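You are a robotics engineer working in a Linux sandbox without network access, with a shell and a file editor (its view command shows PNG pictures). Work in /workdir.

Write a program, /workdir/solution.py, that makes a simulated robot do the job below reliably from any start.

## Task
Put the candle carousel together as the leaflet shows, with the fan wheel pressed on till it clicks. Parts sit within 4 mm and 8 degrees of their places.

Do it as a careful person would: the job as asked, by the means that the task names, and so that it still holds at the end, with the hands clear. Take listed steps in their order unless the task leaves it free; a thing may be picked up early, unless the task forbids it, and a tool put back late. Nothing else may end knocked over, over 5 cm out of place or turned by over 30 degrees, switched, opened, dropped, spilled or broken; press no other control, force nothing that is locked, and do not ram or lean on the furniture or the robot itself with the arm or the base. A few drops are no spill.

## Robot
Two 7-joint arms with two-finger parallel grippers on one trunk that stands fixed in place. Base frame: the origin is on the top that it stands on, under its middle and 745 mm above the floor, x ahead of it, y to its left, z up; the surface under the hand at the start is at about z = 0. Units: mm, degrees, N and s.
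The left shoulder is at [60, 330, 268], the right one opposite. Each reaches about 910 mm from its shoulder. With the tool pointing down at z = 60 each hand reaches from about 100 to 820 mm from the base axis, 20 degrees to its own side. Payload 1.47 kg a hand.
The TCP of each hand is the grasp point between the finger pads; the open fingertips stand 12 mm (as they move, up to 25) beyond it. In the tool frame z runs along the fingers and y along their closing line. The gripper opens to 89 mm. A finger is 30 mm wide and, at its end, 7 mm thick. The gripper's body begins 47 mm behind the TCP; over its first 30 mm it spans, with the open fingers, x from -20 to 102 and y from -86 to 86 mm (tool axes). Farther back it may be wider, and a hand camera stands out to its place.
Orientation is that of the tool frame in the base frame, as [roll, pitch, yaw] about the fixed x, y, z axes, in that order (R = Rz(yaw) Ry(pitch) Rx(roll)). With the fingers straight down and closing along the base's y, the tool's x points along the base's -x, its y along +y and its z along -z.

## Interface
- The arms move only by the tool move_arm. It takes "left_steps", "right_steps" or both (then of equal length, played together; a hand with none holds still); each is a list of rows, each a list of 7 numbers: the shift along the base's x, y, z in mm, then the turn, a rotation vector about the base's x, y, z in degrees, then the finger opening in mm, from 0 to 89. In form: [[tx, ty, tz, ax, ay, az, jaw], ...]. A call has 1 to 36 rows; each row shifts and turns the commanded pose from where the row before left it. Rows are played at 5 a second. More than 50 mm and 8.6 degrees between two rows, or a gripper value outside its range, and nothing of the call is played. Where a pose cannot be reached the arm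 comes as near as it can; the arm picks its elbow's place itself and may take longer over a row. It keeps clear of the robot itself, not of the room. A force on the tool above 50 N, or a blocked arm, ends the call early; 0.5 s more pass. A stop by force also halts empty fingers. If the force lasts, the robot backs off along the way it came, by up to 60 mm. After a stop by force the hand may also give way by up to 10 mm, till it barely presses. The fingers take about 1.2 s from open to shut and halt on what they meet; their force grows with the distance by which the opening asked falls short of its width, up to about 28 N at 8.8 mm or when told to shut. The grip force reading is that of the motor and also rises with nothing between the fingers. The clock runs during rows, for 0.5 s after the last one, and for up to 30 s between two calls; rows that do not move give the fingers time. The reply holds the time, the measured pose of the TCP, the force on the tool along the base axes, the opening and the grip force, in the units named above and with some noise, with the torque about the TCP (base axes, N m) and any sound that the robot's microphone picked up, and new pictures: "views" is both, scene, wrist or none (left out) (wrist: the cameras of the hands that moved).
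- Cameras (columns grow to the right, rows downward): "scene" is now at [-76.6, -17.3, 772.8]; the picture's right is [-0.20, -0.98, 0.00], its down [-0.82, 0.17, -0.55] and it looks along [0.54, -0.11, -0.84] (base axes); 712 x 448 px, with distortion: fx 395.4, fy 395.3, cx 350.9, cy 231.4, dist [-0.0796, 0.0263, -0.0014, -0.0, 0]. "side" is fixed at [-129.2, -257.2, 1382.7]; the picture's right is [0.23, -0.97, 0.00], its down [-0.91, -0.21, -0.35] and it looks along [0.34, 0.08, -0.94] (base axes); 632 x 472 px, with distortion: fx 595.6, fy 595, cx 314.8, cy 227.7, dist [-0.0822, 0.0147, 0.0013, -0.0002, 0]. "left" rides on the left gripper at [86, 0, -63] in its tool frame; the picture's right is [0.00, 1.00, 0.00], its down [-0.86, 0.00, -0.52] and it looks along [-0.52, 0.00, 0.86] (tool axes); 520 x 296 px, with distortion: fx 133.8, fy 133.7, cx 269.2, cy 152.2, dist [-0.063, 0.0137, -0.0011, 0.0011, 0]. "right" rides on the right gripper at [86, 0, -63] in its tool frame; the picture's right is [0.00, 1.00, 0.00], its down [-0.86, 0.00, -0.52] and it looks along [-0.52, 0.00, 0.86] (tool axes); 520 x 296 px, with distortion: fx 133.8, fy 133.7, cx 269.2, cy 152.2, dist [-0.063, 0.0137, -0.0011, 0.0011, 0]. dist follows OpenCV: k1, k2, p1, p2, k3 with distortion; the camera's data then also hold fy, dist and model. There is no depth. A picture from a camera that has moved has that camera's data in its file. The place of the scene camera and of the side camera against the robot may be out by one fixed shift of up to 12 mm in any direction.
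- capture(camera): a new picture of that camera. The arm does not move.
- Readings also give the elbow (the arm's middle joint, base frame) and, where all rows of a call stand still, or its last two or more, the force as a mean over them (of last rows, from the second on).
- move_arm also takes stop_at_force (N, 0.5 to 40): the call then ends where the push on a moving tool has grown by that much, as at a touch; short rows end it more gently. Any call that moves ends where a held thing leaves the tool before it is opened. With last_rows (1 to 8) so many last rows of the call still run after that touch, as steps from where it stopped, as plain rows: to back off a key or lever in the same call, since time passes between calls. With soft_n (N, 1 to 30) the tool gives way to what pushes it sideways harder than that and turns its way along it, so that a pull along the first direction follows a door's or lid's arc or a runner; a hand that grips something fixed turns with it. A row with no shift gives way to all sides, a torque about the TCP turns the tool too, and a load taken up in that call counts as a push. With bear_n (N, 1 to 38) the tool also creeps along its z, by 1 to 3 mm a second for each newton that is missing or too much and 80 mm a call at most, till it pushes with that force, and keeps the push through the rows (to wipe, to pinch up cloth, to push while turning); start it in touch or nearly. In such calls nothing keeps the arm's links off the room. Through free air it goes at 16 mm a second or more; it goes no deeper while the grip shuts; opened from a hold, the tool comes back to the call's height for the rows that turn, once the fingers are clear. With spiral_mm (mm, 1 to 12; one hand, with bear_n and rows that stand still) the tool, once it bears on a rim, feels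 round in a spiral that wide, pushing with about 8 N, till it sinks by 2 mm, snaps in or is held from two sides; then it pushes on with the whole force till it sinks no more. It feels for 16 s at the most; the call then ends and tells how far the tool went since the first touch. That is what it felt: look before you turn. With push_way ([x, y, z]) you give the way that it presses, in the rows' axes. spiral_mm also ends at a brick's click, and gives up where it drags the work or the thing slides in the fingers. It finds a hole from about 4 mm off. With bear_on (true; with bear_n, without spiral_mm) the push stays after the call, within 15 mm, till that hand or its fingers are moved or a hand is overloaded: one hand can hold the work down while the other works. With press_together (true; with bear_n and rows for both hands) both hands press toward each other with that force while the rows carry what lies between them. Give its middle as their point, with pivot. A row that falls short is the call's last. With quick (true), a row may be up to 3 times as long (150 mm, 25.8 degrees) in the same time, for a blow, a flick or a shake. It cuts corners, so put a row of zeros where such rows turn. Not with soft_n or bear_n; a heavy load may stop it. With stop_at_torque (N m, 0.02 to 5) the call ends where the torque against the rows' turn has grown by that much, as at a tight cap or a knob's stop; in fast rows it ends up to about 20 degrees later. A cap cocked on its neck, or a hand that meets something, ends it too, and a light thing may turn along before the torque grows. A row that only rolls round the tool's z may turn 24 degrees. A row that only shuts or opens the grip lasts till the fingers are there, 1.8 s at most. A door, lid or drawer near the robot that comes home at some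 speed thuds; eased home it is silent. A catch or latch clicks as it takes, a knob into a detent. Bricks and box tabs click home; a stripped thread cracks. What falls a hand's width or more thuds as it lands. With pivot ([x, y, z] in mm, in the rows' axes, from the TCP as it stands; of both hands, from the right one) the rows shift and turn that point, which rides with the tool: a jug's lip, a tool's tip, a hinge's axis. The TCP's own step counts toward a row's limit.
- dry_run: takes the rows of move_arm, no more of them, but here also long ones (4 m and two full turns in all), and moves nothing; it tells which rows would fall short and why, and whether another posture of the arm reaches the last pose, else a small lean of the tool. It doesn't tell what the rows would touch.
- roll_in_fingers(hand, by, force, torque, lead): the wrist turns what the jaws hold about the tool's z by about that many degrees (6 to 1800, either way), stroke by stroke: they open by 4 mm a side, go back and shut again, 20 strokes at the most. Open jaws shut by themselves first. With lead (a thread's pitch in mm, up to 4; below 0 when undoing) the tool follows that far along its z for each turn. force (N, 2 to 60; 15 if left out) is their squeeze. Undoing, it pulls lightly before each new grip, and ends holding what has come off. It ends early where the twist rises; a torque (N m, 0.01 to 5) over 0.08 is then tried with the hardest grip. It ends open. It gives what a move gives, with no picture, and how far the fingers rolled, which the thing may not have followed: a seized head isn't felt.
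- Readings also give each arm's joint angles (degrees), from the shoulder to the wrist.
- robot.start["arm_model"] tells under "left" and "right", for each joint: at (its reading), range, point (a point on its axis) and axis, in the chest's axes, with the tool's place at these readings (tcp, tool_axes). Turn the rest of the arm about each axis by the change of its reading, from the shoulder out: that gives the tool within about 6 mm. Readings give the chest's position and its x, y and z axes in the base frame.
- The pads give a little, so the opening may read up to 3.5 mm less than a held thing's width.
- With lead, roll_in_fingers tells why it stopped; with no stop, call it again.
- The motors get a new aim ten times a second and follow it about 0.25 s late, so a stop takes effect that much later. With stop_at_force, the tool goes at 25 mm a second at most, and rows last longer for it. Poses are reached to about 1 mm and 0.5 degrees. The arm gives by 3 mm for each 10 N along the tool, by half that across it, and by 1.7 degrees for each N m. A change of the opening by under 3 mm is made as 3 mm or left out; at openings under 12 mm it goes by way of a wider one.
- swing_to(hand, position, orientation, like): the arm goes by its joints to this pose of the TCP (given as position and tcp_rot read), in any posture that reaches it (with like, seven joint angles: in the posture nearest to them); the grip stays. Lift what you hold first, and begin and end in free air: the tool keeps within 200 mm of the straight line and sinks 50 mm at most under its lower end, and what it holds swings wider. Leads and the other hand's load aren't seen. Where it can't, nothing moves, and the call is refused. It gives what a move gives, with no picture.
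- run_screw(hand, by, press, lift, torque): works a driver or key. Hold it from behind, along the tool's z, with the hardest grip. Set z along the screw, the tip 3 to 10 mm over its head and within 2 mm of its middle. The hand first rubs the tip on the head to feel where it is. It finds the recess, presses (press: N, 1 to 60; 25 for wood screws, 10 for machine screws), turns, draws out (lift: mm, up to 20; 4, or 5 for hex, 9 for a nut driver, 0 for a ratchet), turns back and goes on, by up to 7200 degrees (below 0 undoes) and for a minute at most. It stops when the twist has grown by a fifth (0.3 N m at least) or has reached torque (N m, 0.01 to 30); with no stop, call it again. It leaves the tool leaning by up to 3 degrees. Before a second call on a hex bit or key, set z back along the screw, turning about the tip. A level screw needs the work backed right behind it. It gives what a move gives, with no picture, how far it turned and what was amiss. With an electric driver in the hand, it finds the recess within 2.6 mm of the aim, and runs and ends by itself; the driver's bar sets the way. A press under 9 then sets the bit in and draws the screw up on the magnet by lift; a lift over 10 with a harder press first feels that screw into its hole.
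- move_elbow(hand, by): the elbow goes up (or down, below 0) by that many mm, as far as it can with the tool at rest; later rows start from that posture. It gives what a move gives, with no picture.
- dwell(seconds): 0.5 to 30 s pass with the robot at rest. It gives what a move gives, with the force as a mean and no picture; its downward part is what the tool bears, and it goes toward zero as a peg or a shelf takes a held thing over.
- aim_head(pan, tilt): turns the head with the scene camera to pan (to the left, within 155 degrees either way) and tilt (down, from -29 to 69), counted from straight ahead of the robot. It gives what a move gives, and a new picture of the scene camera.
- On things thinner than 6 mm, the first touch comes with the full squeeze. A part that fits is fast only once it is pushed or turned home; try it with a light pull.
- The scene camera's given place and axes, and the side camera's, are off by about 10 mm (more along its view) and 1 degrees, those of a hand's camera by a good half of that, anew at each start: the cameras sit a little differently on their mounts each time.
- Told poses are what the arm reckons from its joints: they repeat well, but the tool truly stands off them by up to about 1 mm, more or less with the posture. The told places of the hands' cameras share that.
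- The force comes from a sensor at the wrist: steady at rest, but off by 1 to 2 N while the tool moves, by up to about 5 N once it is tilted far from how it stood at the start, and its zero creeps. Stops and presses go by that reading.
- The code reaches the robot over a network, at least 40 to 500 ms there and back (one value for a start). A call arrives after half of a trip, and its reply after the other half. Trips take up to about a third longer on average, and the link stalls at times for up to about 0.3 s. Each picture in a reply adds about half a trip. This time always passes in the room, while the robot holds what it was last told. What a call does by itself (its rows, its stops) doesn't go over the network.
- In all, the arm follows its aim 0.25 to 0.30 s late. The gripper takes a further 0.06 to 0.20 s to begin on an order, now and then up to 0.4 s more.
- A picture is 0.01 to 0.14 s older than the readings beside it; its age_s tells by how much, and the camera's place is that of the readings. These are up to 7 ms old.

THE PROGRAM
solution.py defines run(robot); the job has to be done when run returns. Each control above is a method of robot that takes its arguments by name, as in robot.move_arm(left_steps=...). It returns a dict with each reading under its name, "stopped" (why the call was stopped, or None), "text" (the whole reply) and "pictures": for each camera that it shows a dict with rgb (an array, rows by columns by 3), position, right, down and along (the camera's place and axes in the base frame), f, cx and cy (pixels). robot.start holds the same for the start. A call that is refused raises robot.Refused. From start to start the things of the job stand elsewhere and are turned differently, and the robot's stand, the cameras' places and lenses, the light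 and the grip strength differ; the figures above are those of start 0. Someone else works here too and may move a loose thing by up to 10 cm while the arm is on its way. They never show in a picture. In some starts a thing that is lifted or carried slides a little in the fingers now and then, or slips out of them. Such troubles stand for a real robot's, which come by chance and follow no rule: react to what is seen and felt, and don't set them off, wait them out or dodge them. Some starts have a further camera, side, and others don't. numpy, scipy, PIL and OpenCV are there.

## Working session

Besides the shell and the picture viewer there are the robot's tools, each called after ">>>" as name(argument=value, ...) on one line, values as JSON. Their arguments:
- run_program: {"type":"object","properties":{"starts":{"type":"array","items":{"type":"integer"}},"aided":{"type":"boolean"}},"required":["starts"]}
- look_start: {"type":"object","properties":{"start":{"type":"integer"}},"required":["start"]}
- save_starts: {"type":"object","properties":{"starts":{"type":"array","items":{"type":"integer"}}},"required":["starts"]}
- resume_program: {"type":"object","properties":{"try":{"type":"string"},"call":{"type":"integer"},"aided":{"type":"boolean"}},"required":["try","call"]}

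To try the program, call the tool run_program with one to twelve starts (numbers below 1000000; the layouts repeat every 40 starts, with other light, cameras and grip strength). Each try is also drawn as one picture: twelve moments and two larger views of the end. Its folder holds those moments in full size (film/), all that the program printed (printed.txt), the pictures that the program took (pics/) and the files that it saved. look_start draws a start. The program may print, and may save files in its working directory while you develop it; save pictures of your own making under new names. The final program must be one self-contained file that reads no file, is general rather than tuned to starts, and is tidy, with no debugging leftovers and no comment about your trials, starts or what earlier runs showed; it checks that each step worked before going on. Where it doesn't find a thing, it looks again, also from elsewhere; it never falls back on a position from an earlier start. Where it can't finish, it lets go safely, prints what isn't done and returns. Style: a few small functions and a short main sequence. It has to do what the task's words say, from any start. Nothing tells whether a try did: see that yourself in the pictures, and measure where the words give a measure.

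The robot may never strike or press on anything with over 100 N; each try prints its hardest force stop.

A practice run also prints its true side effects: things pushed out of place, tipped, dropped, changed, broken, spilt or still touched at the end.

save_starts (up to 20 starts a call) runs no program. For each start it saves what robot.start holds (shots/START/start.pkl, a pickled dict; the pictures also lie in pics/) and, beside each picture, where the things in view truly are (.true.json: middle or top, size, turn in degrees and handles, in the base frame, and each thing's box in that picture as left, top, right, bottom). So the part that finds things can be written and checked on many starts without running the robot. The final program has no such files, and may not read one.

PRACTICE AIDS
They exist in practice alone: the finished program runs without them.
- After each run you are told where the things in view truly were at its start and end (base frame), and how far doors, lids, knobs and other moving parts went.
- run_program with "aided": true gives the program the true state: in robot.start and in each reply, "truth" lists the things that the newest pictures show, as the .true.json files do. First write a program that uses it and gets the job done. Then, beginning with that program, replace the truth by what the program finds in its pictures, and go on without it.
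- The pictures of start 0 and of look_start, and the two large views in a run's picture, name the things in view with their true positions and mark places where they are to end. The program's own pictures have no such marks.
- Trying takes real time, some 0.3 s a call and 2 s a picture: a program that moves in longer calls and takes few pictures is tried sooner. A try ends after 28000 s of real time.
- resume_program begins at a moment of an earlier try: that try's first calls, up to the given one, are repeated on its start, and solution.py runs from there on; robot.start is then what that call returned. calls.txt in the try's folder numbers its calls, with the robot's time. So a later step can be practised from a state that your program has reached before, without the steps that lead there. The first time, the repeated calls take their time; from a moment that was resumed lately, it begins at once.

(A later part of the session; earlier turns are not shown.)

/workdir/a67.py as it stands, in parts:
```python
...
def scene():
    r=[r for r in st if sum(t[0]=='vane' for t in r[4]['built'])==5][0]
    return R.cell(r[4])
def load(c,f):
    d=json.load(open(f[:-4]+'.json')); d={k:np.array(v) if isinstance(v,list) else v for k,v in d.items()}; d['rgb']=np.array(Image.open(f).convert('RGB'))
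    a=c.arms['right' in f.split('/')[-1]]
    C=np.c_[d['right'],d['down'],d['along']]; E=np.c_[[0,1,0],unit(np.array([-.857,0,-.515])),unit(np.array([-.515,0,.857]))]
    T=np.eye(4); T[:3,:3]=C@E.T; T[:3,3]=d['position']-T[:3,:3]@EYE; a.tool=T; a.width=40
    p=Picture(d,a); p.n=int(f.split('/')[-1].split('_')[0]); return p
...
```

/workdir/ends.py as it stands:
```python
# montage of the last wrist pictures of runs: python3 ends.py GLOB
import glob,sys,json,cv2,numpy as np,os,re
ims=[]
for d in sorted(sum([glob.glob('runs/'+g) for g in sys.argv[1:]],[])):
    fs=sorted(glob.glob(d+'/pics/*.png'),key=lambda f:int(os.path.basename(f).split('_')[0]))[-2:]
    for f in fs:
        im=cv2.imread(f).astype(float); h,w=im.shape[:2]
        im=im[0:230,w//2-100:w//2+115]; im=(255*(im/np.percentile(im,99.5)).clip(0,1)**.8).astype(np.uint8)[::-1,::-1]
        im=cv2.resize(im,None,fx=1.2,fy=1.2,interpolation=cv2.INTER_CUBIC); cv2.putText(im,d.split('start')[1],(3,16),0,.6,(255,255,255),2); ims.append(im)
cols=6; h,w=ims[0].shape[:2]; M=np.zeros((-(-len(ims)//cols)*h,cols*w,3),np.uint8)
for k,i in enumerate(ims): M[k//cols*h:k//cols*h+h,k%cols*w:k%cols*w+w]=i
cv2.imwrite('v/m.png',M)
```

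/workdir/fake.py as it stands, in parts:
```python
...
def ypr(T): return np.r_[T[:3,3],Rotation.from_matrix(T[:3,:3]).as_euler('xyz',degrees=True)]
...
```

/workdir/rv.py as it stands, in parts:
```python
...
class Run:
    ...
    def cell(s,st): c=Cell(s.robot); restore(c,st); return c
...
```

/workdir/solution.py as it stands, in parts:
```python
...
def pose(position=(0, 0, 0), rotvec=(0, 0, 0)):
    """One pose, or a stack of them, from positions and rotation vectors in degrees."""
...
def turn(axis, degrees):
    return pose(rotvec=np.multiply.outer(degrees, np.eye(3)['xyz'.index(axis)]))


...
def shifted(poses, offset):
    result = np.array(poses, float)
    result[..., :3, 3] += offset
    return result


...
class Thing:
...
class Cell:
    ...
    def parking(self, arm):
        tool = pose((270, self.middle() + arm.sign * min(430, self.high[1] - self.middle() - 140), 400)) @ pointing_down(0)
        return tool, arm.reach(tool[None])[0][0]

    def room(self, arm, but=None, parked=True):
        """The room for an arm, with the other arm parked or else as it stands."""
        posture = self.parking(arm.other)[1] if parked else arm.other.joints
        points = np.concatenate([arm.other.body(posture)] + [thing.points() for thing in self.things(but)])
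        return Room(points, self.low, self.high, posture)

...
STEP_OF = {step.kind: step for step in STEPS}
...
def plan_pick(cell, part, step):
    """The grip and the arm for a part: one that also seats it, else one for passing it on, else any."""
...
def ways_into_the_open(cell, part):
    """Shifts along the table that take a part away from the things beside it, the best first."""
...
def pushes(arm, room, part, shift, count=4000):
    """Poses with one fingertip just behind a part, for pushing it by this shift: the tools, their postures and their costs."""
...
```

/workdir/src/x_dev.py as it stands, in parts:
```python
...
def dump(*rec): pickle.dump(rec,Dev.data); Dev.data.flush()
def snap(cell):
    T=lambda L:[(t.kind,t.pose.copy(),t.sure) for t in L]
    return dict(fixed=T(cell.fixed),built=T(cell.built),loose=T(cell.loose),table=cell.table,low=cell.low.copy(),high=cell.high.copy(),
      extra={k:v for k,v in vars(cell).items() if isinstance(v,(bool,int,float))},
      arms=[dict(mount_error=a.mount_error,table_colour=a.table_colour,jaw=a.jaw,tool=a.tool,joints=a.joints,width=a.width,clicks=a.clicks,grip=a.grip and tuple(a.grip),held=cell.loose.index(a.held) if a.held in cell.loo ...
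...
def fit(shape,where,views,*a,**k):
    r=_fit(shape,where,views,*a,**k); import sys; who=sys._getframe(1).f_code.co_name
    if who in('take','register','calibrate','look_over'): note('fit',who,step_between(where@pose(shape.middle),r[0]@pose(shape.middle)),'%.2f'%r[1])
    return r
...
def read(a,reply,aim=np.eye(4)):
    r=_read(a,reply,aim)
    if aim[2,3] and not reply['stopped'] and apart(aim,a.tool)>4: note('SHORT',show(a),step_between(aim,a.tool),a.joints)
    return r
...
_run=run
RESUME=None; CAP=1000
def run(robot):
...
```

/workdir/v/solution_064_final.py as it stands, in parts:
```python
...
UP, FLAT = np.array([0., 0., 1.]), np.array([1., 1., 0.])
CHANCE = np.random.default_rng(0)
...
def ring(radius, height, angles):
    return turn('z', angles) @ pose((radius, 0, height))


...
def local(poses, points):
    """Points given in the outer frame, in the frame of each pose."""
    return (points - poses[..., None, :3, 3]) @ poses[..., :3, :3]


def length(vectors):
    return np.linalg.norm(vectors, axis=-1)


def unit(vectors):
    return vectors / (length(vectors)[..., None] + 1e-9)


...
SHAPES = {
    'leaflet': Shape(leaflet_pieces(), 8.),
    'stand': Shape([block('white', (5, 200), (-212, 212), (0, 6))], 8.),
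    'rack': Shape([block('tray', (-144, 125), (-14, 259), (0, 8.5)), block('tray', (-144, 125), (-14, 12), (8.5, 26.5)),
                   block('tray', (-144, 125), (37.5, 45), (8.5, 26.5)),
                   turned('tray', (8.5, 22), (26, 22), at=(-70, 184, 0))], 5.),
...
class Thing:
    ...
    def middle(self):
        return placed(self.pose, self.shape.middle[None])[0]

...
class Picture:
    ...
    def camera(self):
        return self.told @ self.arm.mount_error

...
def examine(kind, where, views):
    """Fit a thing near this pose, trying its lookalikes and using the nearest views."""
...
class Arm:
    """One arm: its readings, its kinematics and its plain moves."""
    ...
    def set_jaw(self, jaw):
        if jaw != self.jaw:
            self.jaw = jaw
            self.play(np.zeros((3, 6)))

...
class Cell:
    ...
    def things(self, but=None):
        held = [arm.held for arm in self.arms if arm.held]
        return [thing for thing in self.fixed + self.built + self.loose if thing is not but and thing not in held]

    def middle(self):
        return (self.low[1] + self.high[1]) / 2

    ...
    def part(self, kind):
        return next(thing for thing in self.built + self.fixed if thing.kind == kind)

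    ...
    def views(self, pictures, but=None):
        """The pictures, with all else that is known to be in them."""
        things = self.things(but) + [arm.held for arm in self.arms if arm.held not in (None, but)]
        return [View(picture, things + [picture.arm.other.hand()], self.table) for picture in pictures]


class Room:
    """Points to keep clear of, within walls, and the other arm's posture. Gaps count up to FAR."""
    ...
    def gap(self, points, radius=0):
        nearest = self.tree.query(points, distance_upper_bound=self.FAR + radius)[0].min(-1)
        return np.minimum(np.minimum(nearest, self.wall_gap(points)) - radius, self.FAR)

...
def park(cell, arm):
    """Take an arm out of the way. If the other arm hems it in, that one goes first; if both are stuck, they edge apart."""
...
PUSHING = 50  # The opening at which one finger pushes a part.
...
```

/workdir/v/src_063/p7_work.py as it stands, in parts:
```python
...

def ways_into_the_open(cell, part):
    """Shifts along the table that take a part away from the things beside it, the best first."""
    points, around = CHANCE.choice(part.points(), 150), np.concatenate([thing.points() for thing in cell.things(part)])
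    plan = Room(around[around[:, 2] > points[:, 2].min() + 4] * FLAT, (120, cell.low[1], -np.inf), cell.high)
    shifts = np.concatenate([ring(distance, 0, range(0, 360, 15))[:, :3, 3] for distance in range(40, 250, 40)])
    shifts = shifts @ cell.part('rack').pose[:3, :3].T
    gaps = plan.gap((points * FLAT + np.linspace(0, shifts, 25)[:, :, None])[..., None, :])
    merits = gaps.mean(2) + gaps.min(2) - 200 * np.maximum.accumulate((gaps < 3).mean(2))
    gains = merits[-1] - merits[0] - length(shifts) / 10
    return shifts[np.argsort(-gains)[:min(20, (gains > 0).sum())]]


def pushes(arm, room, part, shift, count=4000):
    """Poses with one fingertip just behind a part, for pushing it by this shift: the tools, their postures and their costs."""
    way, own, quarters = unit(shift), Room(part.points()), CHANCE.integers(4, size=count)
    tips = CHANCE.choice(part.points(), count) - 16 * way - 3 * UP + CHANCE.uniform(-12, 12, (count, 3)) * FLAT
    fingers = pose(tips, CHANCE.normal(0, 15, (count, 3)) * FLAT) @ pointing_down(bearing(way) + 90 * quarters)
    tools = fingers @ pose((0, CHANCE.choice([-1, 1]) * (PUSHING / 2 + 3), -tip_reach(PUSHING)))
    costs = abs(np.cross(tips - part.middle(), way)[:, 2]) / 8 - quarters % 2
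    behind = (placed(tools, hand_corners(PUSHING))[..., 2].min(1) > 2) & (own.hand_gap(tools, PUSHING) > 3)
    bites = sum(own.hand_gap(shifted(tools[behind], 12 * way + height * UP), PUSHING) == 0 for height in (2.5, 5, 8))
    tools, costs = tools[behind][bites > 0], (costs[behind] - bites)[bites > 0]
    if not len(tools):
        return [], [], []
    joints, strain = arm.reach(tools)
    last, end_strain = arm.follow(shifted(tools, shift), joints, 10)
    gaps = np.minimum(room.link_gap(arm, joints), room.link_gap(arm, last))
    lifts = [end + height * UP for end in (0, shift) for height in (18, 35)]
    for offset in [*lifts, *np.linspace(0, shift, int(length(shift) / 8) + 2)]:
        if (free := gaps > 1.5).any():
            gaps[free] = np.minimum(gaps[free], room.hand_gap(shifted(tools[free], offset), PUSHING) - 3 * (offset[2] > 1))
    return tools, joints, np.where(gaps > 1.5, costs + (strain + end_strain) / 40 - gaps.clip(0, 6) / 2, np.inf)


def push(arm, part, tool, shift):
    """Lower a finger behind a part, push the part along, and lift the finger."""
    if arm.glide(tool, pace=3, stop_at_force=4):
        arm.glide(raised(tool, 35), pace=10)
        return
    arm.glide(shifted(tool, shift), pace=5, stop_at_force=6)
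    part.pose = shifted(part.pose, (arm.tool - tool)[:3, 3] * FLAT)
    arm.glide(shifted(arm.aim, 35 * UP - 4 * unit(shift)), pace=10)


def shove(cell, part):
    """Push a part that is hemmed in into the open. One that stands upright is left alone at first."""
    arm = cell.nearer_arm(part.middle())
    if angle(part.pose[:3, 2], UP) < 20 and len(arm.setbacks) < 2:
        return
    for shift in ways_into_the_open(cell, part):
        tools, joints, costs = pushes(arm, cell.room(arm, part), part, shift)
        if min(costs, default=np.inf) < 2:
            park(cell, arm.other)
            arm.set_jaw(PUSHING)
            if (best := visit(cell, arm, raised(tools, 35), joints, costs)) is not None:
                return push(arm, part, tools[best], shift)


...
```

View /workdir/v/m.png

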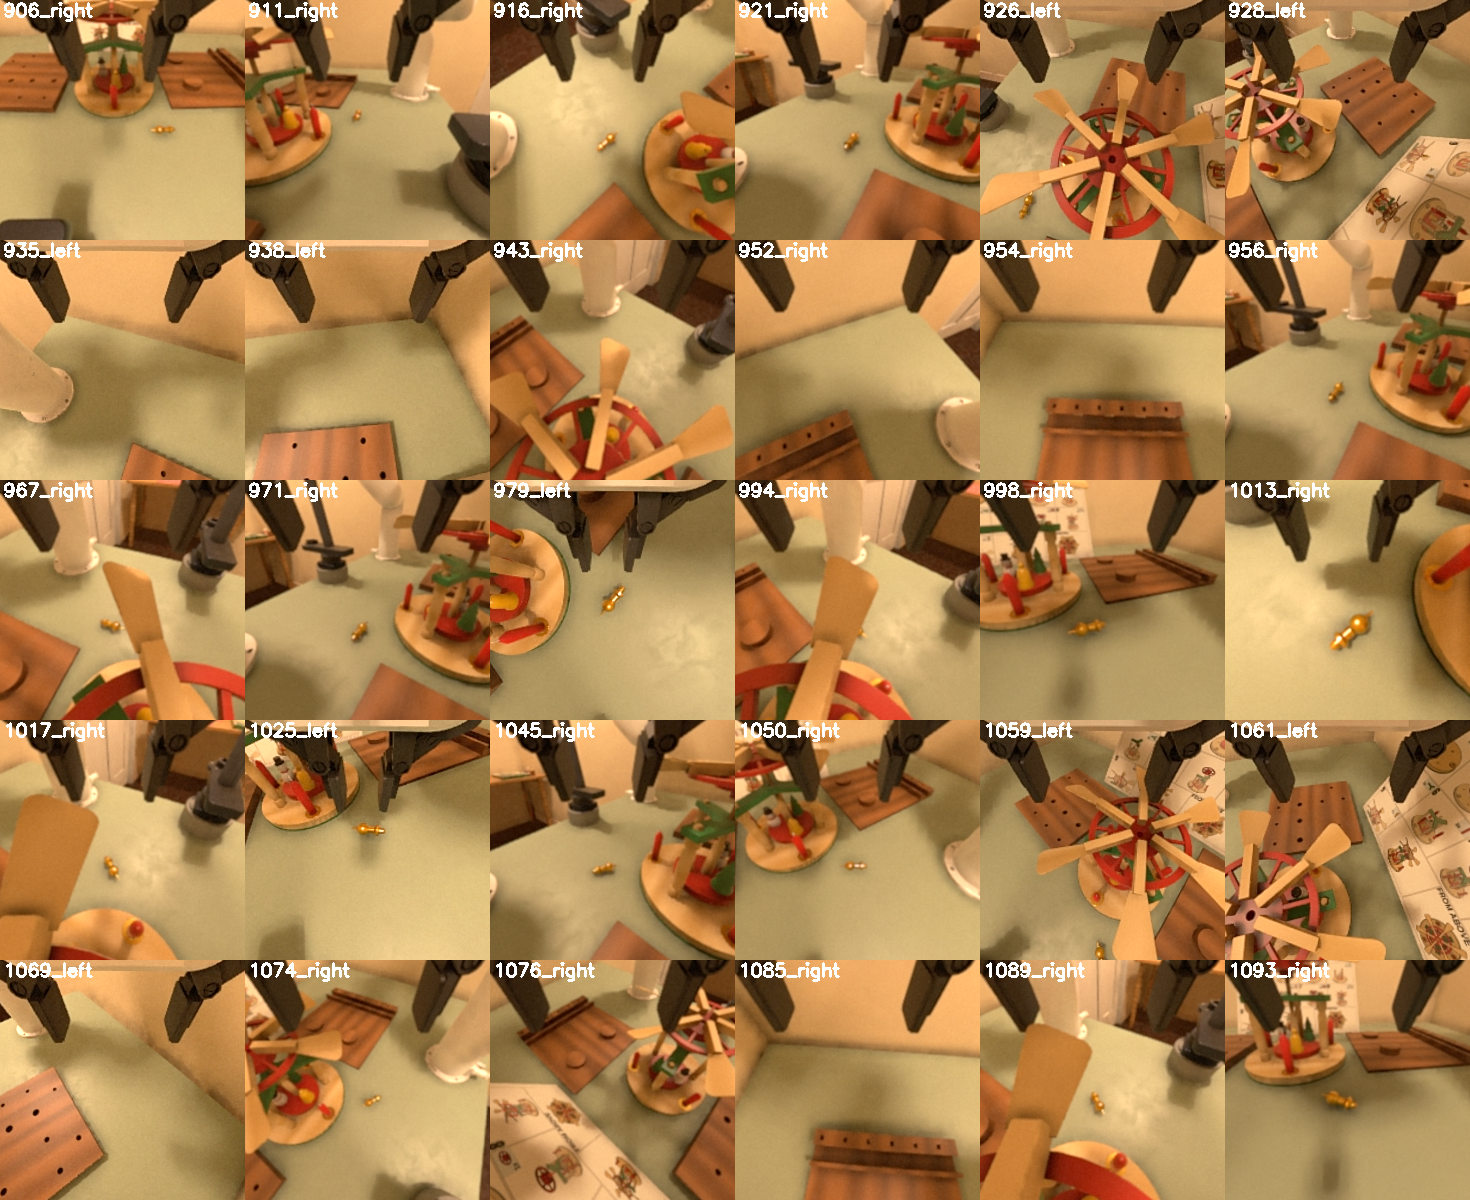

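```bash
cd /workdir; export OMP_NUM_THREADS=1; grep -l "def drag" v/src_*/*.py runs/*/solution.py 2>/dev/null | head -3; f=$(grep -l "def drag" runs/*/solution.py | tail -1); [ -n "$f" ] && sed -n '/^def drag/,/^def [a-z_]*(/p' $f
cat > a67d.py <<'E'
from a67 import *
def slot():
    c=scene(); c.loose=[t for t in c.loose if t.kind!='vane']
    v=Thing('vane',pose((533.5,133.6,24.2))@turn('z',-89.7)@turn('y',-1.7)@turn('x',181)); c.loose.append(v)
    for a in c.arms: a.tool,a.joints=c.parking(a); a.held=None
    return c,v
if __name__=='__main__':
    c,v=slot(); a=c.arms[0]; room=c.room(a,v)
    sh=ways_into_the_open(c,v); print(sh)
    for s in sh[:6]:
        t=time.time(); tools,j,costs=pushes(a,room,v,s); print(s,len(tools),min(costs,default=np.inf),time.time()-t)
    p0=v.pose
    for d in ((0,-60,0),(0,-80,0),(0,-120,0),(0,-160,0),(-10,-160,0),(-20,-160,0)):
        v.pose=shifted(p0,np.array(d,float))
        try: print(d,plan_pick(c,v,STEP_OF['vane'])[0].cost)
        except Trouble as e:
            sh=ways_into_the_open(c,v); print(d,e,[(tuple(s[:2].round()),round(min(pushes(a,room,v,s)[2],default=np.inf),1)) for s in sh[:20:2]])
E
python3 a67d.py
```

```text
v/src_026/p7_work.py
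runs/026_start10/solution.py
runs/026_start12/solution.py
def drag(cell, part):
    """Draw a part that lies hemmed in into the open, with the shut fingertips resting on it."""
    arm = cell.nearer_arm(part.middle())
    room, points, spot = cell.room(arm, part), part.points(), part.pose @ PINCHES[part.kind][0][0]
    if angle(part.pose[:3, 2], UP) < 20 or room.gap(points) > 20:
        return
    height = points[length(points[:, :2] - spot[:2, 3]) < 12, 2].max()
    tools = pose((*spot[:2, 3], height + tip_reach(0))) @ pointing_down(range(0, 360, 15))
    joints, strain = arm.reach(tools)
    park(cell, arm.other)
    for shift in way_into_the_open(part, room):
        gaps = np.min([room.hand_gap(shifted(tools, part_way), 0) for part_way in np.linspace(0, shift, 9)], 0)
        free = (gaps > 1) & np.isfinite(arm.follow(shifted(tools, shift), joints, 10)[1])
        best = visit(cell, arm, raised(tools, 25), joints, np.where(free, strain / 20 - gaps.clip(0, 8), np.inf))
        if best is not None:
            arm.set_jaw(0)
            if arm.glide(raised(tools[best], -6), pace=1.5, stop_at_force=2):
                arm.glide(shifted(arm.aim, shift), pace=5, bear_n=4)
                part.pose = shifted(part.pose, (arm.tool - tools[best])[:3, 3] * (1, 1, 0))
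            arm.glide(raised(arm.aim, 40), pace=10)
            return


def pick_up(cell, part, step):
[[ -41.1 -154.6   -0. ]
 [ -51.4 -193.3   -0. ]]
[ -41.1 -154.6   -0. ] 50 inf 0.49817824363708496
[ -51.4 -193.3   -0. ] 51 inf 0.49996137619018555
(0, -60, 0) there is no room to grip the vane [((np.float64(-31.0), np.float64(-116.0)), np.float64(inf)), ((np.float64(-21.0), np.float64(-77.0)), np.float64(inf)), ((np.float64(-10.0), np.float64(-39.0)), np.float64(inf)), ((np.float64(-20.0), np.float64(-35.0)), np.float64(inf)), ((np.float64(-69.0), np.float64(-40.0)), np.float64(inf)), ((np.float64(-85.0), np.float64(-85.0)), np.float64(inf))]
(0, -80, 0) there is no room to grip the vane [((np.float64(-60.0), np.float64(-104.0)), np.float64(inf)), ((np.float64(-31.0), np.float64(-116.0)), np.float64(inf)), ((np.float64(-77.0), np.float64(-21.0)), np.float64(inf)), ((np.float64(-56.0), np.float64(-57.0)), np.float64(inf)), ((np.float64(-85.0), np.float64(-85.0)), np.float64(inf)), ((np.float64(-28.0), np.float64(-28.0)), np.float64(inf)), ((np.float64(-69.0), np.float64(-40.0)), np.float64(inf))]
(0, -120, 0) there is no room to grip the vane [((np.float64(-56.0), np.float64(-57.0)), np.float64(inf)), ((np.float64(-40.0), np.float64(-69.0)), np.float64(inf)), ((np.float64(-77.0), np.float64(-21.0)), np.float64(inf)), ((np.float64(-35.0), np.float64(-20.0)), np.float64(inf)), ((np.float64(-85.0), np.float64(-85.0)), np.float64(inf)), ((np.float64(-39.0), np.float64(-10.0)), np.float64(inf)), ((np.float64(-40.0), np.float64(-0.0)), np.float64(inf)), ((np.float64(-10.0), np.float64(-39.0)), np.float64(0.7)), ((np.float64(-69.0), np.float64(40.0)), np.float64(inf)), ((np.float64(-60.0), np.float64(-104.0)), np.float64(inf))]
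(0, -160, 0) there is no room to grip the vane [((np.float64(-40.0), np.float64(-0.0)), np.float64(inf)), ((np.float64(-35.0), np.float64(-20.0)), np.float64(inf)), ((np.float64(-39.0), np.float64(10.0)), np.float64(inf)), ((np.float64(-80.0), np.float64(-0.0)), np.float64(inf)), ((np.float64(-69.0), np.float64(-40.0)), np.float64(inf)), ((np.float64(-20.0), np.float64(-35.0)), np.float64(-0.2)), ((np.float64(-28.0), np.float64(28.0)), np.float64(inf)), ((np.float64(-10.0), np.float64(-39.0)), np.float64(-0.5)), ((np.float64(-56.0), np.float64(-57.0)), np.float64(inf)), ((np.float64(-57.0), np.float64(56.0)), np.float64(inf))]
(-10, -160, 0) 10.064933012178285
(-20, -160, 0) 9.143355837142012
```

```bash
cd /workdir; grep -l "def drag" runs/*/solution.py | cut -d/ -f2 | tr '\n' ' '; echo; for f in $(grep -l " drag " runs/02[5-9]*/trace.txt); do echo == $f; grep -n -A7 " drag " $f | grep -vE "picture|levelled" | cut -c1-170 | head -36; done | head -120
```

```text
026_start10 026_start12 026_start13 026_start14 026_start15 026_start16 026_start17 026_start18 026_start5 026_start9 027_start0 027_start10 028_start10 
== runs/026_start10/trace.txt
568: 593  954     drag vane[ 385.4 -435.4   12.4  -77.3   -4.1   -7.2] s0.78
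569- 598  965       SHORT R [ -1.9   0.1 -13.3   0.    0.    0. ] [-10.3  25.6  -0.1 117.6   0.4  37.1 -10.8] 'clock: 1225.1\nleft_position: [270.1, 367.7, 399.5]\nleft_t
570- 599  966     !! pick_up there is no room to grip the vane
571- 599  966   !! mount there is no room to grip the vane
572- 599  966 mount vane
573- 599  966   locate vane
574- 599  966     look_closer vane[ 608.5 -398.6    4.3  -74.    -4.4  102.1] s0.74
--
733: 846 1329     drag vane[355.6 -78.5 179.  -35.4   8.6 -30.3] s0.55
734- 851 1342       SHORT R [ -0.3  -0.1 -22.6   0.    0.    0. ] [ 31.8  -6.9  -4.9 129.5  -0.6  57.5 -17.5] 'clock: 1650.5\nleft_position: [270.3, 366.7, 400.0]\nleft_t
735- 852 1343     !! pick_up the fingers missed the vane: they stood at 24 mm
736- 852 1343   !! mount the fingers missed the vane: they stood at 24 mm
737- 852 1343 mount vane
738- 852 1343   locate vane
739- 852 1343     look_closer vane[ 259.7 -425.     8.6  -77.8   -1.6  141.7] s0.80
--
846: 993 1534     drag vane[ 387.3 -436.1   13.6  -80.    -4.4   -7.4] s0.75
847- 998 1546       SHORT R [ -1.   -0.1 -14.    0.    0.2   0. ] [-10.3  25.9  -0.1 117.3   0.2  36.8 -10.6] 'clock: 1939.7\nleft_position: [270.3, 367.1, 400.5]\nleft_t
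848- 999 1547     !! pick_up there is no room to grip the vane
849- 999 1547   !! mount there is no room to grip the vane
850- 999 1547 mount vane
851- 999 1547   locate vane
852- 999 1547     look_closer vane[142.6 193.8  11.8 -92.4  -2.6 -76.2] s0.77
--
865:1010 1563     drag vane[140.8 194.4   3.  -74.4  -4.  -77.7] s0.69
866-1010 1563     !! pick_up no free way for the left hand
867-1010 1563   !! mount no free way for the left hand
868-1010 1563 mount vane
869-1010 1563   locate vane
870-1010 1563     look_closer vane[ 412.  -135.2  179.   -35.4    8.6  -30.3] s0.55
--
930:1102 1693     drag vane[364.  467.8  11.2 104.1  -4.1 -80. ] s0.82
931-1107 1698       stopped: move_arm stopped in row 19 (left hand): the force on the tool changed by as much as was asked; the commanded pose now lies on the row's line,
932-1109 1701     !! pick_up the fingers missed the vane: they stood at 14 mm
933-1109 1701   !! mount the fingers missed the vane: they stood at 14 mm
934-1109 1701 mount vane
== runs/026_start12/trace.txt
691: 764 1174     drag vane[ 595.6 -495.1    3.3  -77.7   -4.1   78.9] s0.88
692- 770 1180       SHORT R [ 1.9 -1.7  4.5 -0.2 -0.3 -0.1] [-13.1  34.4   0.  101.3   0.   44.2  16.9] 'clock: 1577.0\nleft_position: [269.8, 370.1, 399.4]\nleft_tcp_rot
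693- 771 1181       SHORT R [-1.8  1.8 -4.7 -0.1  0.2  0.1] [-12.9  30.5  -0.1 101.    0.   48.5  17.1] 'clock: 1578.8\nleft_position: [269.9, 370.1, 399.4]\nleft_tcp_rot
694- 771 1181     !! pick_up the fingers missed the vane: they stood at 0 mm
695- 771 1181   !! mount the fingers missed the vane: they stood at 0 mm
696- 771 1181 mount vane
697- 771 1181   locate vane
698- 771 1181     look_closer vane[ 367.9 -578.2   20.5 -155.    -4.8   69.7] s0.46
== runs/026_start13/trace.txt
633: 635 1061     drag vane[ 581.8 -403.1    4.3  -79.2   -4.   -90.9] s0.79
634- 641 1069       SHORT R [ -0.1   0.7 -10.8   0.1   0.1  -0. ] [ -8.2  36.5  -0.2 100.4   0.4  43.4  36.3] 'clock: 1441.1\nleft_position: [270.5, 317.0, 400.4]\nleft_t
635- 642 1069     !! pick_up the fingers missed the vane: they stood at 14 mm
636- 642 1069   !! mount the fingers missed the vane: they stood at 14 mm
637- 642 1069 mount vane
638- 642 1069   locate vane
639- 642 1069     look_closer vane[ 259.8 -573.3   -1.6    2.6   -0.5   13.9] s0.29
== runs/026_start14/trace.txt
86: 122  320     drag fir[119.2 120.9  15.4 142.   79.3 121.9] s0.77
87- 130  328       stopped: move_arm stopped in row 21 (left hand): the force on the tool changed by as much as was asked; the commanded pose now lies on the row's line, 
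88- 131  329       SHORT L [ -0.6   0.3 -10.1   0.1   0.    0. ] [ 50.3 -18.7  11.5 174.2   8.7  24.4 -21.8] 'clock: 292.4\nleft_position: [186.4, 120.9, 35.2]\nleft_tcp_
89- 132  330     !! pick_up the fingers missed the fir: they stood at 30 mm
90- 132  330   !! mount the fingers missed the fir: they stood at 30 mm
91- 132  330 mount fir
92- 132  330   locate fir
93- 132  330     look_closer fir[157.5 131.2  15.4 142.   79.3 121.9] s0.77
--
888:1016 1527     drag vane[143.2   3.7  66.8 -95.8  -8.6 -99.6] s0.44
889-1016 1527     !! pick_up the vane is not where it was
890-1016 1527   !! mount the vane is not where it was
891-1016 1527 mount vane
892-1016 1527   locate vane
893-1016 1527     look_closer vane[143.2   3.7  66.8 -95.8  -8.6 -99.6] s0.44
--
982:1179 1730     drag vane[175.  -14.1  66.1  85.4  -8.1 -95.6] s0.37
983-1179 1730     !! pick_up the fingers missed the vane: they stood at 36 mm
984-1179 1730   !! mount the fingers missed the vane: they stood at 36 mm
985-1179 1730 mount vane
986-1179 1730   locate vane
987-1179 1730     look_closer vane[175.  -14.1  66.1  85.4  -8.1 -95.6] s0.37
== runs/026_start15/trace.txt
673: 759 1296     drag vane[ 250.5 -427.7    4.1  -76.1   -3.9 -178.1] s0.65
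674- 759 1296     !! pick_up the vane is not where it was
675- 759 1296   !! mount the vane is not where it was
676- 759 1296 mount vane
677- 759 1296   locate vane
678- 759 1296     look_closer vane[ 419.6 -481.1    6.6  -74.    -1.   -90.1] s0.60
--
788: 890 1481     drag vane[ 548.1 -441.6    7.3  -75.1   -1.5 -118.5] s0.60
789- 898 1489       SHORT R [-0.8  0.7 -7.4  0.   0.   0. ] [-11.2  30.2  -2.5 110.6   2.   39.4  89.9] 'clock: 1765.4\nleft_position: [270.1, 367.9, 400.3]\nleft_tcp_rot
790- 899 1490     !! pick_up the vane is not where it was
791- 899 1490   !! mount the vane is not where it was
792- 899 1490 mount vane
793- 899 1490   locate vane
794- 899 1490     look_closer vane[ 250.5 -427.7    4.1  -76.1   -3.9 -178.1] s0.65
--
807: 912 1504     drag vane[ 250.3 -426.9    3.8  -77.6   -4.  -177.5] s0.70
808- 912 1505     !! pick_up the vane is not where it was
809- 912 1505   !! mount the vane is not where it was
810- 912 1505 mount vane
811- 912 1505   locate vane
812- 912 1505     look_closer vane[ 586.6 -430.5    7.3  -75.1   -1.5 -118.5] s0.60
--
953:1103 1798     drag vane[ 418.9   34.5  189.7 -175.2   13.    97.8] s0.43
954-1103 1798     !! pick_up the fingers missed the vane: they stood at 24 mm
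955-1103 1798   !! mount the fingers missed the vane: they stood at 24 mm
956-1103 1798 mount vane
957-1103 1798   locate vane
958-1103 1798     look_closer vane[ 250.3 -426.9    3.8  -77.6   -4.  -177.5] s0.70
--
1021:1173 1898     drag vane[404.5  11.3 175.2  -1.9  10.2  95.8] s0.63
1022-1173 1898     !! pick_up the fingers missed the vane: they stood at 24 mm
1023-1173 1898   !! mount the fingers missed the vane: they stood at 24 mm
1024-1173 1898 mount vane
1025-1173 1898   locate vane
1026-1173 1898     look_closer vane[ 201.2  189.4   34.   -36.2   18.1 -162.4] s0.80
--
== runs/026_start17/trace.txt
748: 878 1395     drag vane[ 480.9 -523.     2.9  -76.4   -4.3  147. ] s0.85
749- 884 1401     !! pick_up the fingers missed the vane: they stood at 0 mm
750- 884 1401   !! mount the fingers missed the vane: they stood at 0 mm
751- 884 1401 mount vane
752- 884 1401   locate vane
```

```bash
cd /workdir; export OMP_NUM_THREADS=1; cat > a67e.py <<'E'
from a67d import *
import fake
c,v=slot(); a=c.arms[0]; room=c.room(a,v); part=v; cell=c
points, around = CHANCE.choice(part.points(), 150), np.concatenate([thing.points() for thing in cell.things(part)])
plan = Room(around[around[:, 2] > points[:, 2].min() + 4] * FLAT, (120, cell.low[1], -np.inf), cell.high)
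shifts = np.concatenate([ring(distance, 0, range(0, 360, 15))[:, :3, 3] for distance in range(40, 250, 40)])
gaps = plan.gap((points * FLAT + np.linspace(0, shifts, 25)[:, :, None])[..., None, :])
merits = gaps.mean(2) + gaps.min(2) - 200 * np.maximum.accumulate((gaps < 3).mean(2))
gains = merits[-1] - merits[0] - length(shifts) / 10
for k in np.argsort(-gains)[:20]: print(shifts[k],round(gains[k],1))
for jaw in (50,20,0):
    fake.PUSHING=jaw
    for s in ((0,-80,0),(0,-160,0),(-41,-155,0)):
        for n in (4000,4000,20000):
            t=time.time(); tools,j,costs=pushes(a,room,v,np.array(s,float),n); print(jaw,s,n,len(tools),np.isfinite(costs).sum(),round(min(costs,default=np.inf),1),ypr(tools[np.argmin(costs)]) if np.isfinite(costs).any() else '',round(time.time()-t,1))
E
python3 a67e.py
```

```text
[ -41.4 -154.5    0. ] 21.4
[ -51.8 -193.2    0. ] 16.5
[ -0. -80.   0.] -4.9
[ -0. -40.   0.] -6.6
[-20.7 -77.3   0. ] -10.7
[  -0. -160.    0.] -12.5
[ -31.1 -115.9    0. ] -12.8
[  -0. -120.    0.] -13.3
[ 51.8 193.2   0. ] -14.4
[  -0. -200.    0.] -16.5
[-10.4 -38.6   0. ] -16.6
[ -80.  -138.6    0. ] -17.9
[ 0. 40.  0.] -18.4
[ 41.4 154.5   0. ] -21.0
[ -60.  -103.9    0. ] -27.9
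[ -62.1 -231.8    0. ] -28.3
[-100.  -173.2    0. ] -28.7
[  0. 120.   0.] -29.1
[  0. 240.   0.] -29.9
[  -0. -240.    0.] -31.0
50 (0, -80, 0) 4000 46 0 inf  0.5
50 (0, -80, 0) 4000 49 0 inf  0.5
50 (0, -80, 0) 20000 217 0 inf  2.6
50 (0, -160, 0) 4000 50 0 inf  0.5
50 (0, -160, 0) 4000 50 0 inf  0.5
50 (0, -160, 0) 20000 234 0 inf  2.5
50 (-41, -155, 0) 4000 58 0 inf  0.5
50 (-41, -155, 0) 4000 50 0 inf  0.5
50 (-41, -155, 0) 20000 275 0 inf  2.6
20 (0, -80, 0) 4000 52 0 inf  0.5
20 (0, -80, 0) 4000 36 0 inf  0.5
20 (0, -80, 0) 20000 157 0 inf  2.5
20 (0, -160, 0) 4000 45 0 inf  0.5
20 (0, -160, 0) 4000 42 0 inf  0.5
20 (0, -160, 0) 20000 221 0 inf  2.5
20 (-41, -155, 0) 4000 49 0 inf  0.5
20 (-41, -155, 0) 4000 41 0 inf  0.5
20 (-41, -155, 0) 20000 230 0 inf  2.8
0 (0, -80, 0) 4000 73 2 -0.9 [532.6 157.   42.  162.2  -1.6  90.2] 0.6
0 (0, -80, 0) 4000 71 0 inf  0.6
0 (0, -80, 0) 20000 367 2 -3.0 [ 533.   158.5   44.8 -165.6   12.8  -88.4] 3.0
0 (0, -160, 0) 4000 77 0 inf  0.6
0 (0, -160, 0) 4000 57 2 -0.7 [ 534.2  160.5   43.3 -174.9   -9.9  -90.4] 0.6
0 (0, -160, 0) 20000 367 7 -3.4 [535.4 157.1  44.4 165.1 -16.   92.1] 3.1
0 (-41, -155, 0) 4000 75 0 inf  0.6
0 (-41, -155, 0) 4000 74 0 inf  0.6
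0 (-41, -155, 0) 20000 360 0 inf  3.0
```

```bash
cd /workdir; export OMP_NUM_THREADS=1; python3 - <<'E'
s=open('src/p7_work.py').read()
s=s.replace('''def ways_into_the_open(cell, part):
    """Shifts along the table that take a part away from the things beside it, the best first."""
''','''def ways_into_the_open(cell, part, need):
    """Shifts along the table that take a part away from the things beside it, the best first. The more need, the more of them."""
''')
s=s.replace('''    gains = merits[-1] - merits[0] - length(shifts) / 10
    return shifts[np.argsort(-gains)[:min(20, (gains > 0).sum())]]
''','''    gains, efforts = merits[-1] - merits[0], length(shifts) / 10
    order = np.argsort(efforts - gains)
    return shifts[order[(need * gains > efforts)[order]][:20]]
''')
s=s.replace('''def pushes(arm, room, part, shift, count=4000):
    """Poses with one fingertip just behind a part, for pushing it by this shift: the tools, their postures and their costs."""
    way, own, quarters = unit(shift), Room(part.points()), CHANCE.integers(4, size=count)
''','''def pushes(arm, room, part, shift, jaw, count):
    """Poses with one fingertip just behind a part, for pushing it by this shift: the tools, their postures and their costs."""
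    way, own, quarters = unit(shift), Room(part.points()), CHANCE.integers(4, size=count)
''')
a=s.index('def pushes'); b=s.index('def push(')
s=s[:a]+s[a:b].replace('PUSHING','jaw')+s[b:]
s=s.replace('''    for shift in ways_into_the_open(cell, part):
        tools, joints, costs = pushes(arm, cell.room(arm, part), part, shift)
        if min(costs, default=np.inf) < 2:
            park(cell, arm.other)
            arm.set_jaw(PUSHING)
''','''    manners = [(PUSHING, 4000), (0, 16000)][:1 + len(arm.setbacks) // 2]
    for (jaw, count), shift in itertools.product(manners, ways_into_the_open(cell, part, len(manners) ** 3)):
        tools, joints, costs = pushes(arm, cell.room(arm, part), part, shift, jaw, count)
        if min(costs, default=np.inf) < 2:
            park(cell, arm.other)
            arm.set_jaw(jaw)
''')
open('src/p7_work.py','w').write(s)
E
cat > a67f.py <<'E'
from a67d import *
import fake
def fpush(arm,part,tool,shift): print('   push jaw',arm.jaw,shift,ypr(tool)); part.pose=shifted(part.pose,shift-8*unit(shift))
fake.push=fpush; fake.park=lambda *a:None; fake.visit=lambda cell,arm,t,j,c:int(np.argmin(c)); Arm.set_jaw=lambda a,j:setattr(a,'jaw',j)
for rep in range(4):
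    c,v=slot(); a=c.arms[0]; print('rep')
    for k in range(8):
        t=time.time()
        try: print(k,'grip',plan_pick(c,v,STEP_OF['vane'])[0].cost,v.middle()); break
        except Trouble: shove(c,v); a.setbacks=a.setbacks+[a.tool]; print(k,v.middle(),round(time.time()-t))
E
timeout 550 python3 a67f.py
```

```text
(no output)
```

```bash
cd /workdir; export OMP_NUM_THREADS=1; timeout 240 python3 -u a67f.py
```

```text
rep
0 [534.   85.2  12.6] 6
1 [534.   85.2  12.6] 5
2 [534.   85.2  12.6] 19
   push jaw 0 [  0.1 -40.   -0. ] [534.  162.   43.4 174.    0.4  90.1]
3 [534.   53.2  12.6] 22
   push jaw 0 [  0.1 -40.   -0. ] [ 530.1  122.8   42.4 -172.2   14.8  -88.9]
4 [534.1  21.2  12.6] 31
5 [534.1  21.2  12.6] 54
   push jaw 0 [ -30.8 -116.    -0. ] [ 537.8   98.6   44.9 -174.3   -3.4 -105.1]
6 [505.3 -87.   12.6] 19
7 grip 6.206597655195334 [505.3 -87.   12.6]
rep
0 [534.   85.2  12.6] 5
1 [534.   85.2  12.6] 5
   push jaw 0 [  0.1 -40.   -0. ] [ 529.3  161.7   41.7 -162.6   -2.5  -90.3]
2 [534.   53.2  12.6] 16
3 [534.   53.2  12.6] 37
```

```bash
cd /workdir; export OMP_NUM_THREADS=1
cat > a67g.py <<'E'
from a67d import *
c,v=slot()
fs=[f for f in files if 935<int(f.split('/')[-1].split('_')[0])<1030]
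ps=[load(c,f) for f in fs]; W=c.part('wheel'); c.built=[t for t in c.built if t.kind!='vane']
for a in c.arms: a.tool,a.joints=c.parking(a)
near=sorted(ps,key=lambda p:length(local(p.camera(),W.middle()[None])[0]*[2,2,1]))[:3]; print([p.n for p in near])
V=c.views(near)
for s in W.pose@STEP_OF['vane'].seats:
    w,sc=fit(SHAPES['vane'],s,V,(3,2,1.5),(1,1,1,2,2,4)); print(ypr(s),round(sc,2))
    if sc>.3: c.built.append(Thing('vane',s))
f=c.loose[0]; V=c.views([load(c,f'runs/066_start357/pics/{n}_left.png') for n in (927,931)],f); print(f.kind,ypr(f.pose),ypr(examine('finial',f.pose,V).pose))
c.loose=[v,f]
for a in c.arms: a.jaw=88.; a.clicks=1
os.makedirs('runs/fake357',exist_ok=True); pickle.dump(('state','mount',900,0,snap(c)),open('runs/fake357/data.pkl','wb'))
print(len([t for t in c.built if t.kind=='vane']))
E
python3 a67g.py; sed -n 880,925p runs/066_start357/calls.txt | tr '\n' ';'
```

```text
[941, 993, 969]
[331.3 -56.9 168.    0.    0.   30.3] 0.36
[314.  -47.  168.    0.   -0.   90.3] 0.53
[296.7 -57.1 168.    0.   -0.  150.3] 0.51
[ 296.8  -77.1  168.    -0.    -0.  -149.7] 0.37
[314.2 -87.  168.   -0.    0.  -89.7] 0.46
[331.4 -76.9 168.   -0.    0.  -29.7] 0.06
finial [495.6  26.6   1.1  -0.3   0.1 -89.3] [494.3  21.1  -0.3  -0.9  -1.9 -87.8]
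5
880 1657.1 s move_arm;881 1659.6 s swing_to;882 1660.6 s move_arm;883 1662.0 s swing_to;884 1663.0 s move_arm;885 1664.7 s swing_to;886 1665.7 s move_arm;887 1668.3 s swing_to;888 1669.3 s move_arm;889 1672.6 s swing_to;890 1674.4 s swing_to;891 1676.1 s swing_to;892 1677.1 s move_arm;893 1678.9 s swing_to;894 1679.9 s move_arm;895 1681.5 s swing_to;896 1682.5 s move_arm;897 1684.8 s swing_to;898 1685.8 s move_arm;899 1687.5 s swing_to;900 1688.5 s move_arm;901 1690.1 s swing_to;902 1691.1 s move_arm;903 1699.1 s swing_to;904 1700.7 s swing_to;905 1701.7 s move_arm;906 1704.6 s swing_to;907 1707.4 s swing_to;908 1708.4 s move_arm;909 1712.6 s swing_to;910 1715.0 s swing_to;911 1717.1 s swing_to;912 1719.0 s swing_to;913 1720.0 s move_arm;914 1721.1 s move_arm;915 1723.2 s move_arm;916 1725.8 s swing_to;917 1728.4 s swing_to;918 1729.4 s move_arm;919 1733.5 s swing_to;920 1736.0 s swing_to;921 1737.0 s move_arm;922 1737.9 s swing_to;923 1738.9 s move_arm;924 1746.8 s swing_to;925 1749.0 s swing_to;
```

```bash
cd /workdir; export OMP_NUM_THREADS=1; sed -i "s/^c.loose=\[v,f\]/c.loose=[v,examine('finial',f.pose,V)]/" a67g.py; python3 a67g.py | tail -1; sed -i 's/^RESUME=None; CAP=1000/RESUME=None; CAP=1500/' src/x_dev.py; ./build.sh fake357 900
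```

```text
5
2017 solution.py
```

>>> resume_program(try="066_start357", call=900)

```text
start 357: the program ran to its end; ended at 2351 s after 307 calls; force stops 0; side effects: none; picture: runs/068_start357/film.png
truly, at the start (base frame, mm): carousel base middle [314.0, -67.0, 9.0], turned -90.0 degrees; red turntable middle [326.0, 400.0, 80.0], turned 10.0 degrees; wooden fir middle [553.0, 254.0, 31.0], turned 160.0 degrees; wooden snowman middle [206.0, 121.0, 28.0], turned -172.0 degrees; wooden bell middle [487.0, 357.0, 25.0], turned -20.0 degrees; turned post middle [500.0, 225.0, 71.0], turned -90.0 degrees; red candle middle [368.0, 105.0, 41.0], turned -90.0 degrees; turned post middle [470.0, 280.0, 71.0], turned -90.0 degrees; red candle middle [368.0, 165.0, 41.0], turned -90.0 degrees; turned post middle [435.0, 225.0, 71.0], turned -90.0 degrees; red candle middle [368.0, 225.0, 41.0], turned -90.0 degrees; green crown piece middle [347.0, -253.0, 31.0], turned -30.0 degrees; fan vane middle [257.0, -502.0, 9.0], turned 152.0 degrees; fan vane middle [344.0, -402.0, 29.0], turned 90.0 degrees; fan vane middle [388.0, -402.0, 29.0], turned 90.0 degrees; fan vane middle [191.0, -398.0, 9.0], turned 138.0 degrees
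truly, at the end (base frame, mm): carousel base middle [314.0, -67.0, 9.0], turned -90.0 degrees; red turntable middle [314.0, -67.0, 84.0], turned -76.0 degrees; wooden fir middle [336.0, -89.0, 56.0], turned 119.0 degrees; wooden snowman middle [323.0, -37.0, 53.0], turned -157.0 degrees; wooden bell middle [284.0, -74.0, 49.0], turned -170.0 degrees; turned post middle [283.0, -12.0, 68.0], turned 102.0 degrees; red candle middle [357.0, 4.0, 41.0], turned -108.0 degrees; turned post middle [282.0, -123.0, 68.0], turned 122.0 degrees; red candle middle [355.0, -140.0, 41.0], turned -98.0 degrees; turned post middle [378.0, -68.0, 68.0], turned -146.0 degrees; red candle middle [231.0, -67.0, 41.0], turned 145.0 degrees; green crown piece middle [307.0, -55.0, 123.0], turned 30.0 degrees; fan vane middle [248.0, -50.0, 181.0], turned 166.0 degrees; fan vane middle [266.0, -115.0, 181.0], turned -136.0 degrees; fan vane middle [333.0, -132.0, 181.0], turned -74.0 degrees; fan vane middle [380.0, -84.0, 181.0], turned -14.0 degrees
Trouble: there is no room to grip the vane
Trouble: there is no room to grip the vane
Trouble: there is no room to grip the vane
Trouble: there is no room to grip the vane
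Trouble: there is no room to grip the vane
Trouble: there is no room to grip the vane
Trouble: there is no room to grip the vane
Trouble: there is no room to grip the vane
The carousel is complete.
calls 1207 pics 70 real 498 cpu 137 built 19
```

```bash
cd /workdir; export OMP_NUM_THREADS=1; grep -E "push|shove|leant|stopped|plan_pick|carousel by|^.{10}mount|  -> vane|SHORT|thud" runs/068_start357/trace.txt | cut -c1-190 | head -90; python3 ends.py '068_*'
```

```text
 900    0 mount vane
 914   14      -> vane[409.9  39.5   3.1 -77.2  -4.3  -3.6] s0.76
 914   14    -> vane[409.9  39.5   3.1 -77.2  -4.3  -3.6] s0.76
 914   19     !! plan_pick there is no room to grip the vane
 914   19     shove vane[409.9  39.5   3.1 -77.2  -4.3  -3.6] s0.76
 918   24       push L vane[409.9  39.5   3.1 -77.2  -4.3  -3.6] s0.76 [493.   54.9  41.6 172.1  -8.3 -89.3]
 921   26 mount vane
 928   33      -> vane[372.6  47.6   2.8 -77.   -4.2  -8.1] s0.62
 928   33    -> vane[372.6  47.6   2.8 -77.   -4.2  -8.1] s0.62
 928   37     !! plan_pick there is no room to grip the vane
 928   37     shove vane[372.6  47.6   2.8 -77.   -4.2  -8.1] s0.62
 928   38 mount vane
 936   44      -> vane[372.   48.    3.3 -77.4  -4.3  -7.9] s0.71
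 936   44    -> vane[372.   48.    3.3 -77.4  -4.3  -7.9] s0.71
 936   49     !! plan_pick there is no room to grip the vane
 936   49     shove vane[372.   48.    3.3 -77.4  -4.3  -7.9] s0.71
 936   50 mount vane
 944   56      -> vane[372.5  48.    3.7 -76.6  -4.   -8. ] s0.71
 944   56    -> vane[372.5  48.    3.7 -76.6  -4.   -8. ] s0.71
 944   62     !! plan_pick there is no room to grip the vane
 944   62     shove vane[372.5  48.    3.7 -76.6  -4.   -8. ] s0.71
 948   66       push L vane[372.5  48.    3.7 -76.6  -4.   -8. ] s0.71 [ 471.5   44.1   46.9 -149.2   -8.4  102.8]
 951   68 mount vane
 958   76      -> vane[351.6  53.8   3.2 -53.3   3.4 -13.5] s0.59
 958   76    -> vane[351.6  53.8   3.2 -53.3   3.4 -13.5] s0.59
 958   82     !! plan_pick there is no room to grip the vane
 958   82     shove vane[351.6  53.8   3.2 -53.3   3.4 -13.5] s0.59
 958   92 mount vane
 966  107      -> vane[351.6  53.7   1.7 -50.3   2.8 -12.9] s0.72
 966  107    -> vane[351.6  53.7   1.7 -50.3   2.8 -12.9] s0.72
 966  113     !! plan_pick there is no room to grip the vane
 966  113     shove vane[351.6  53.7   1.7 -50.3   2.8 -12.9] s0.72
 966  113 mount vane
 974  125      -> vane[351.3  52.6   1.6 -53.9   2.3 -12.8] s0.63
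 974  125    -> vane[351.3  52.6   1.6 -53.9   2.3 -12.8] s0.63
 974  131     !! plan_pick there is no room to grip the vane
 974  131     shove vane[351.3  52.6   1.6 -53.9   2.3 -12.8] s0.63
 974  138 mount vane
 982  151      -> vane[351.4  53.4   2.  -50.9   2.8 -13. ] s0.76
 982  151    -> vane[351.4  53.4   2.  -50.9   2.8 -13. ] s0.76
 982  158     !! plan_pick there is no room to grip the vane
 982  158     shove vane[351.4  53.4   2.  -50.9   2.8 -13. ] s0.76
 982  158 mount vane
 990  170      -> vane[351.5  53.2   2.2 -51.9   2.9 -12.9] s0.73
 990  170    -> vane[351.5  53.2   2.2 -51.9   2.9 -12.9] s0.73
 990  177     plan_pick vane[351.5  53.2   2.2 -51.9   2.9 -12.9] s0.73 vane -> cost 16.4 w2 tip[78.  -8.7 11. ] z[-0.3  0.8  0.5] lean 49 L
1026  237     carousel by wheel [-0.1 -0.  15.7]
1034  249     carousel by wheel [ 0.1  0.  -0.1]
1043  265     carousel by wheel [-0.2 -0.2  0. ]
1043  265 mount finial
1063  300     plan_pick finial[ 496.1   23.5    7.9  -83.2  -60.9 -177.1] s0.77 finial -> cost 5.8 w16 tip[ 2.9 -0.  -0.7] z[ 0.9 -0.  -0.3] lean 17 L
1096  351     carousel by wheel [-0.3  0.  -0.1]
1102  364     carousel by wheel [ 0.  -0.2  0. ]
1107  373   carousel by wheel [ 0.5  0.2 -0. ]
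1107  373 mount vane
1119  390      -> vane[308.4 -47.5 168.5  -0.   -0.  101. ] s0.73
1119  390    -> vane[308.4 -47.5 168.5  -0.   -0.  101. ] s0.73
1119  391     plan_pick vane[308.4 -47.5 168.5  -0.   -0.  101. ] s0.73 vane -> cost 4.8 w10 tip[22.   0.  12.5] z[ 0.  0. -1.] lean 0 L
1134  410     carousel by wheel [-0.5  0.  -0.5]
1136  413     stopped: move_arm stopped in row 10 (left hand): the force on the tool changed by as much as was asked; the commanded pose now lies on the row's line, as far along as t
1139  420     stopped: move_arm stopped in row 23 (left hand): the force on the tool changed by as much as was asked; the commanded pose now lies on the row's line, as far along as t
1143  424     carousel by wheel [ 0.1 -0.1  0. ]
1143  424 mount vane
1179  462      -> vane[ 223.9 -328.5    1.5  -28.6    7.8 -127.6] s0.80
1179  462    -> vane[ 223.9 -328.5    1.5  -28.6    7.8 -127.6] s0.80
1179  463     plan_pick vane[ 223.9 -328.5    1.5  -28.6    7.8 -127.6] s0.80 vane -> cost 6.6 w10 tip[32.1 -0.  17.4] z[ 0.3  0.  -0.9] lean 20 R
1194  481     carousel by wheel [ 0.3 -0.2  0.2]
1203  495     carousel by wheel [-0.2  0.3 -0.1]
1207  498 cpu {'clear_ground': 0, 'travel': 7, 'close_ups': 9, 'examine': 10, 'levelled': 0, 'recognise': 4, 'find': 10, 'look_closer': 20, 'locate': 25, 'is_seated': 0, 'plan_pick': 71, 'pu
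```

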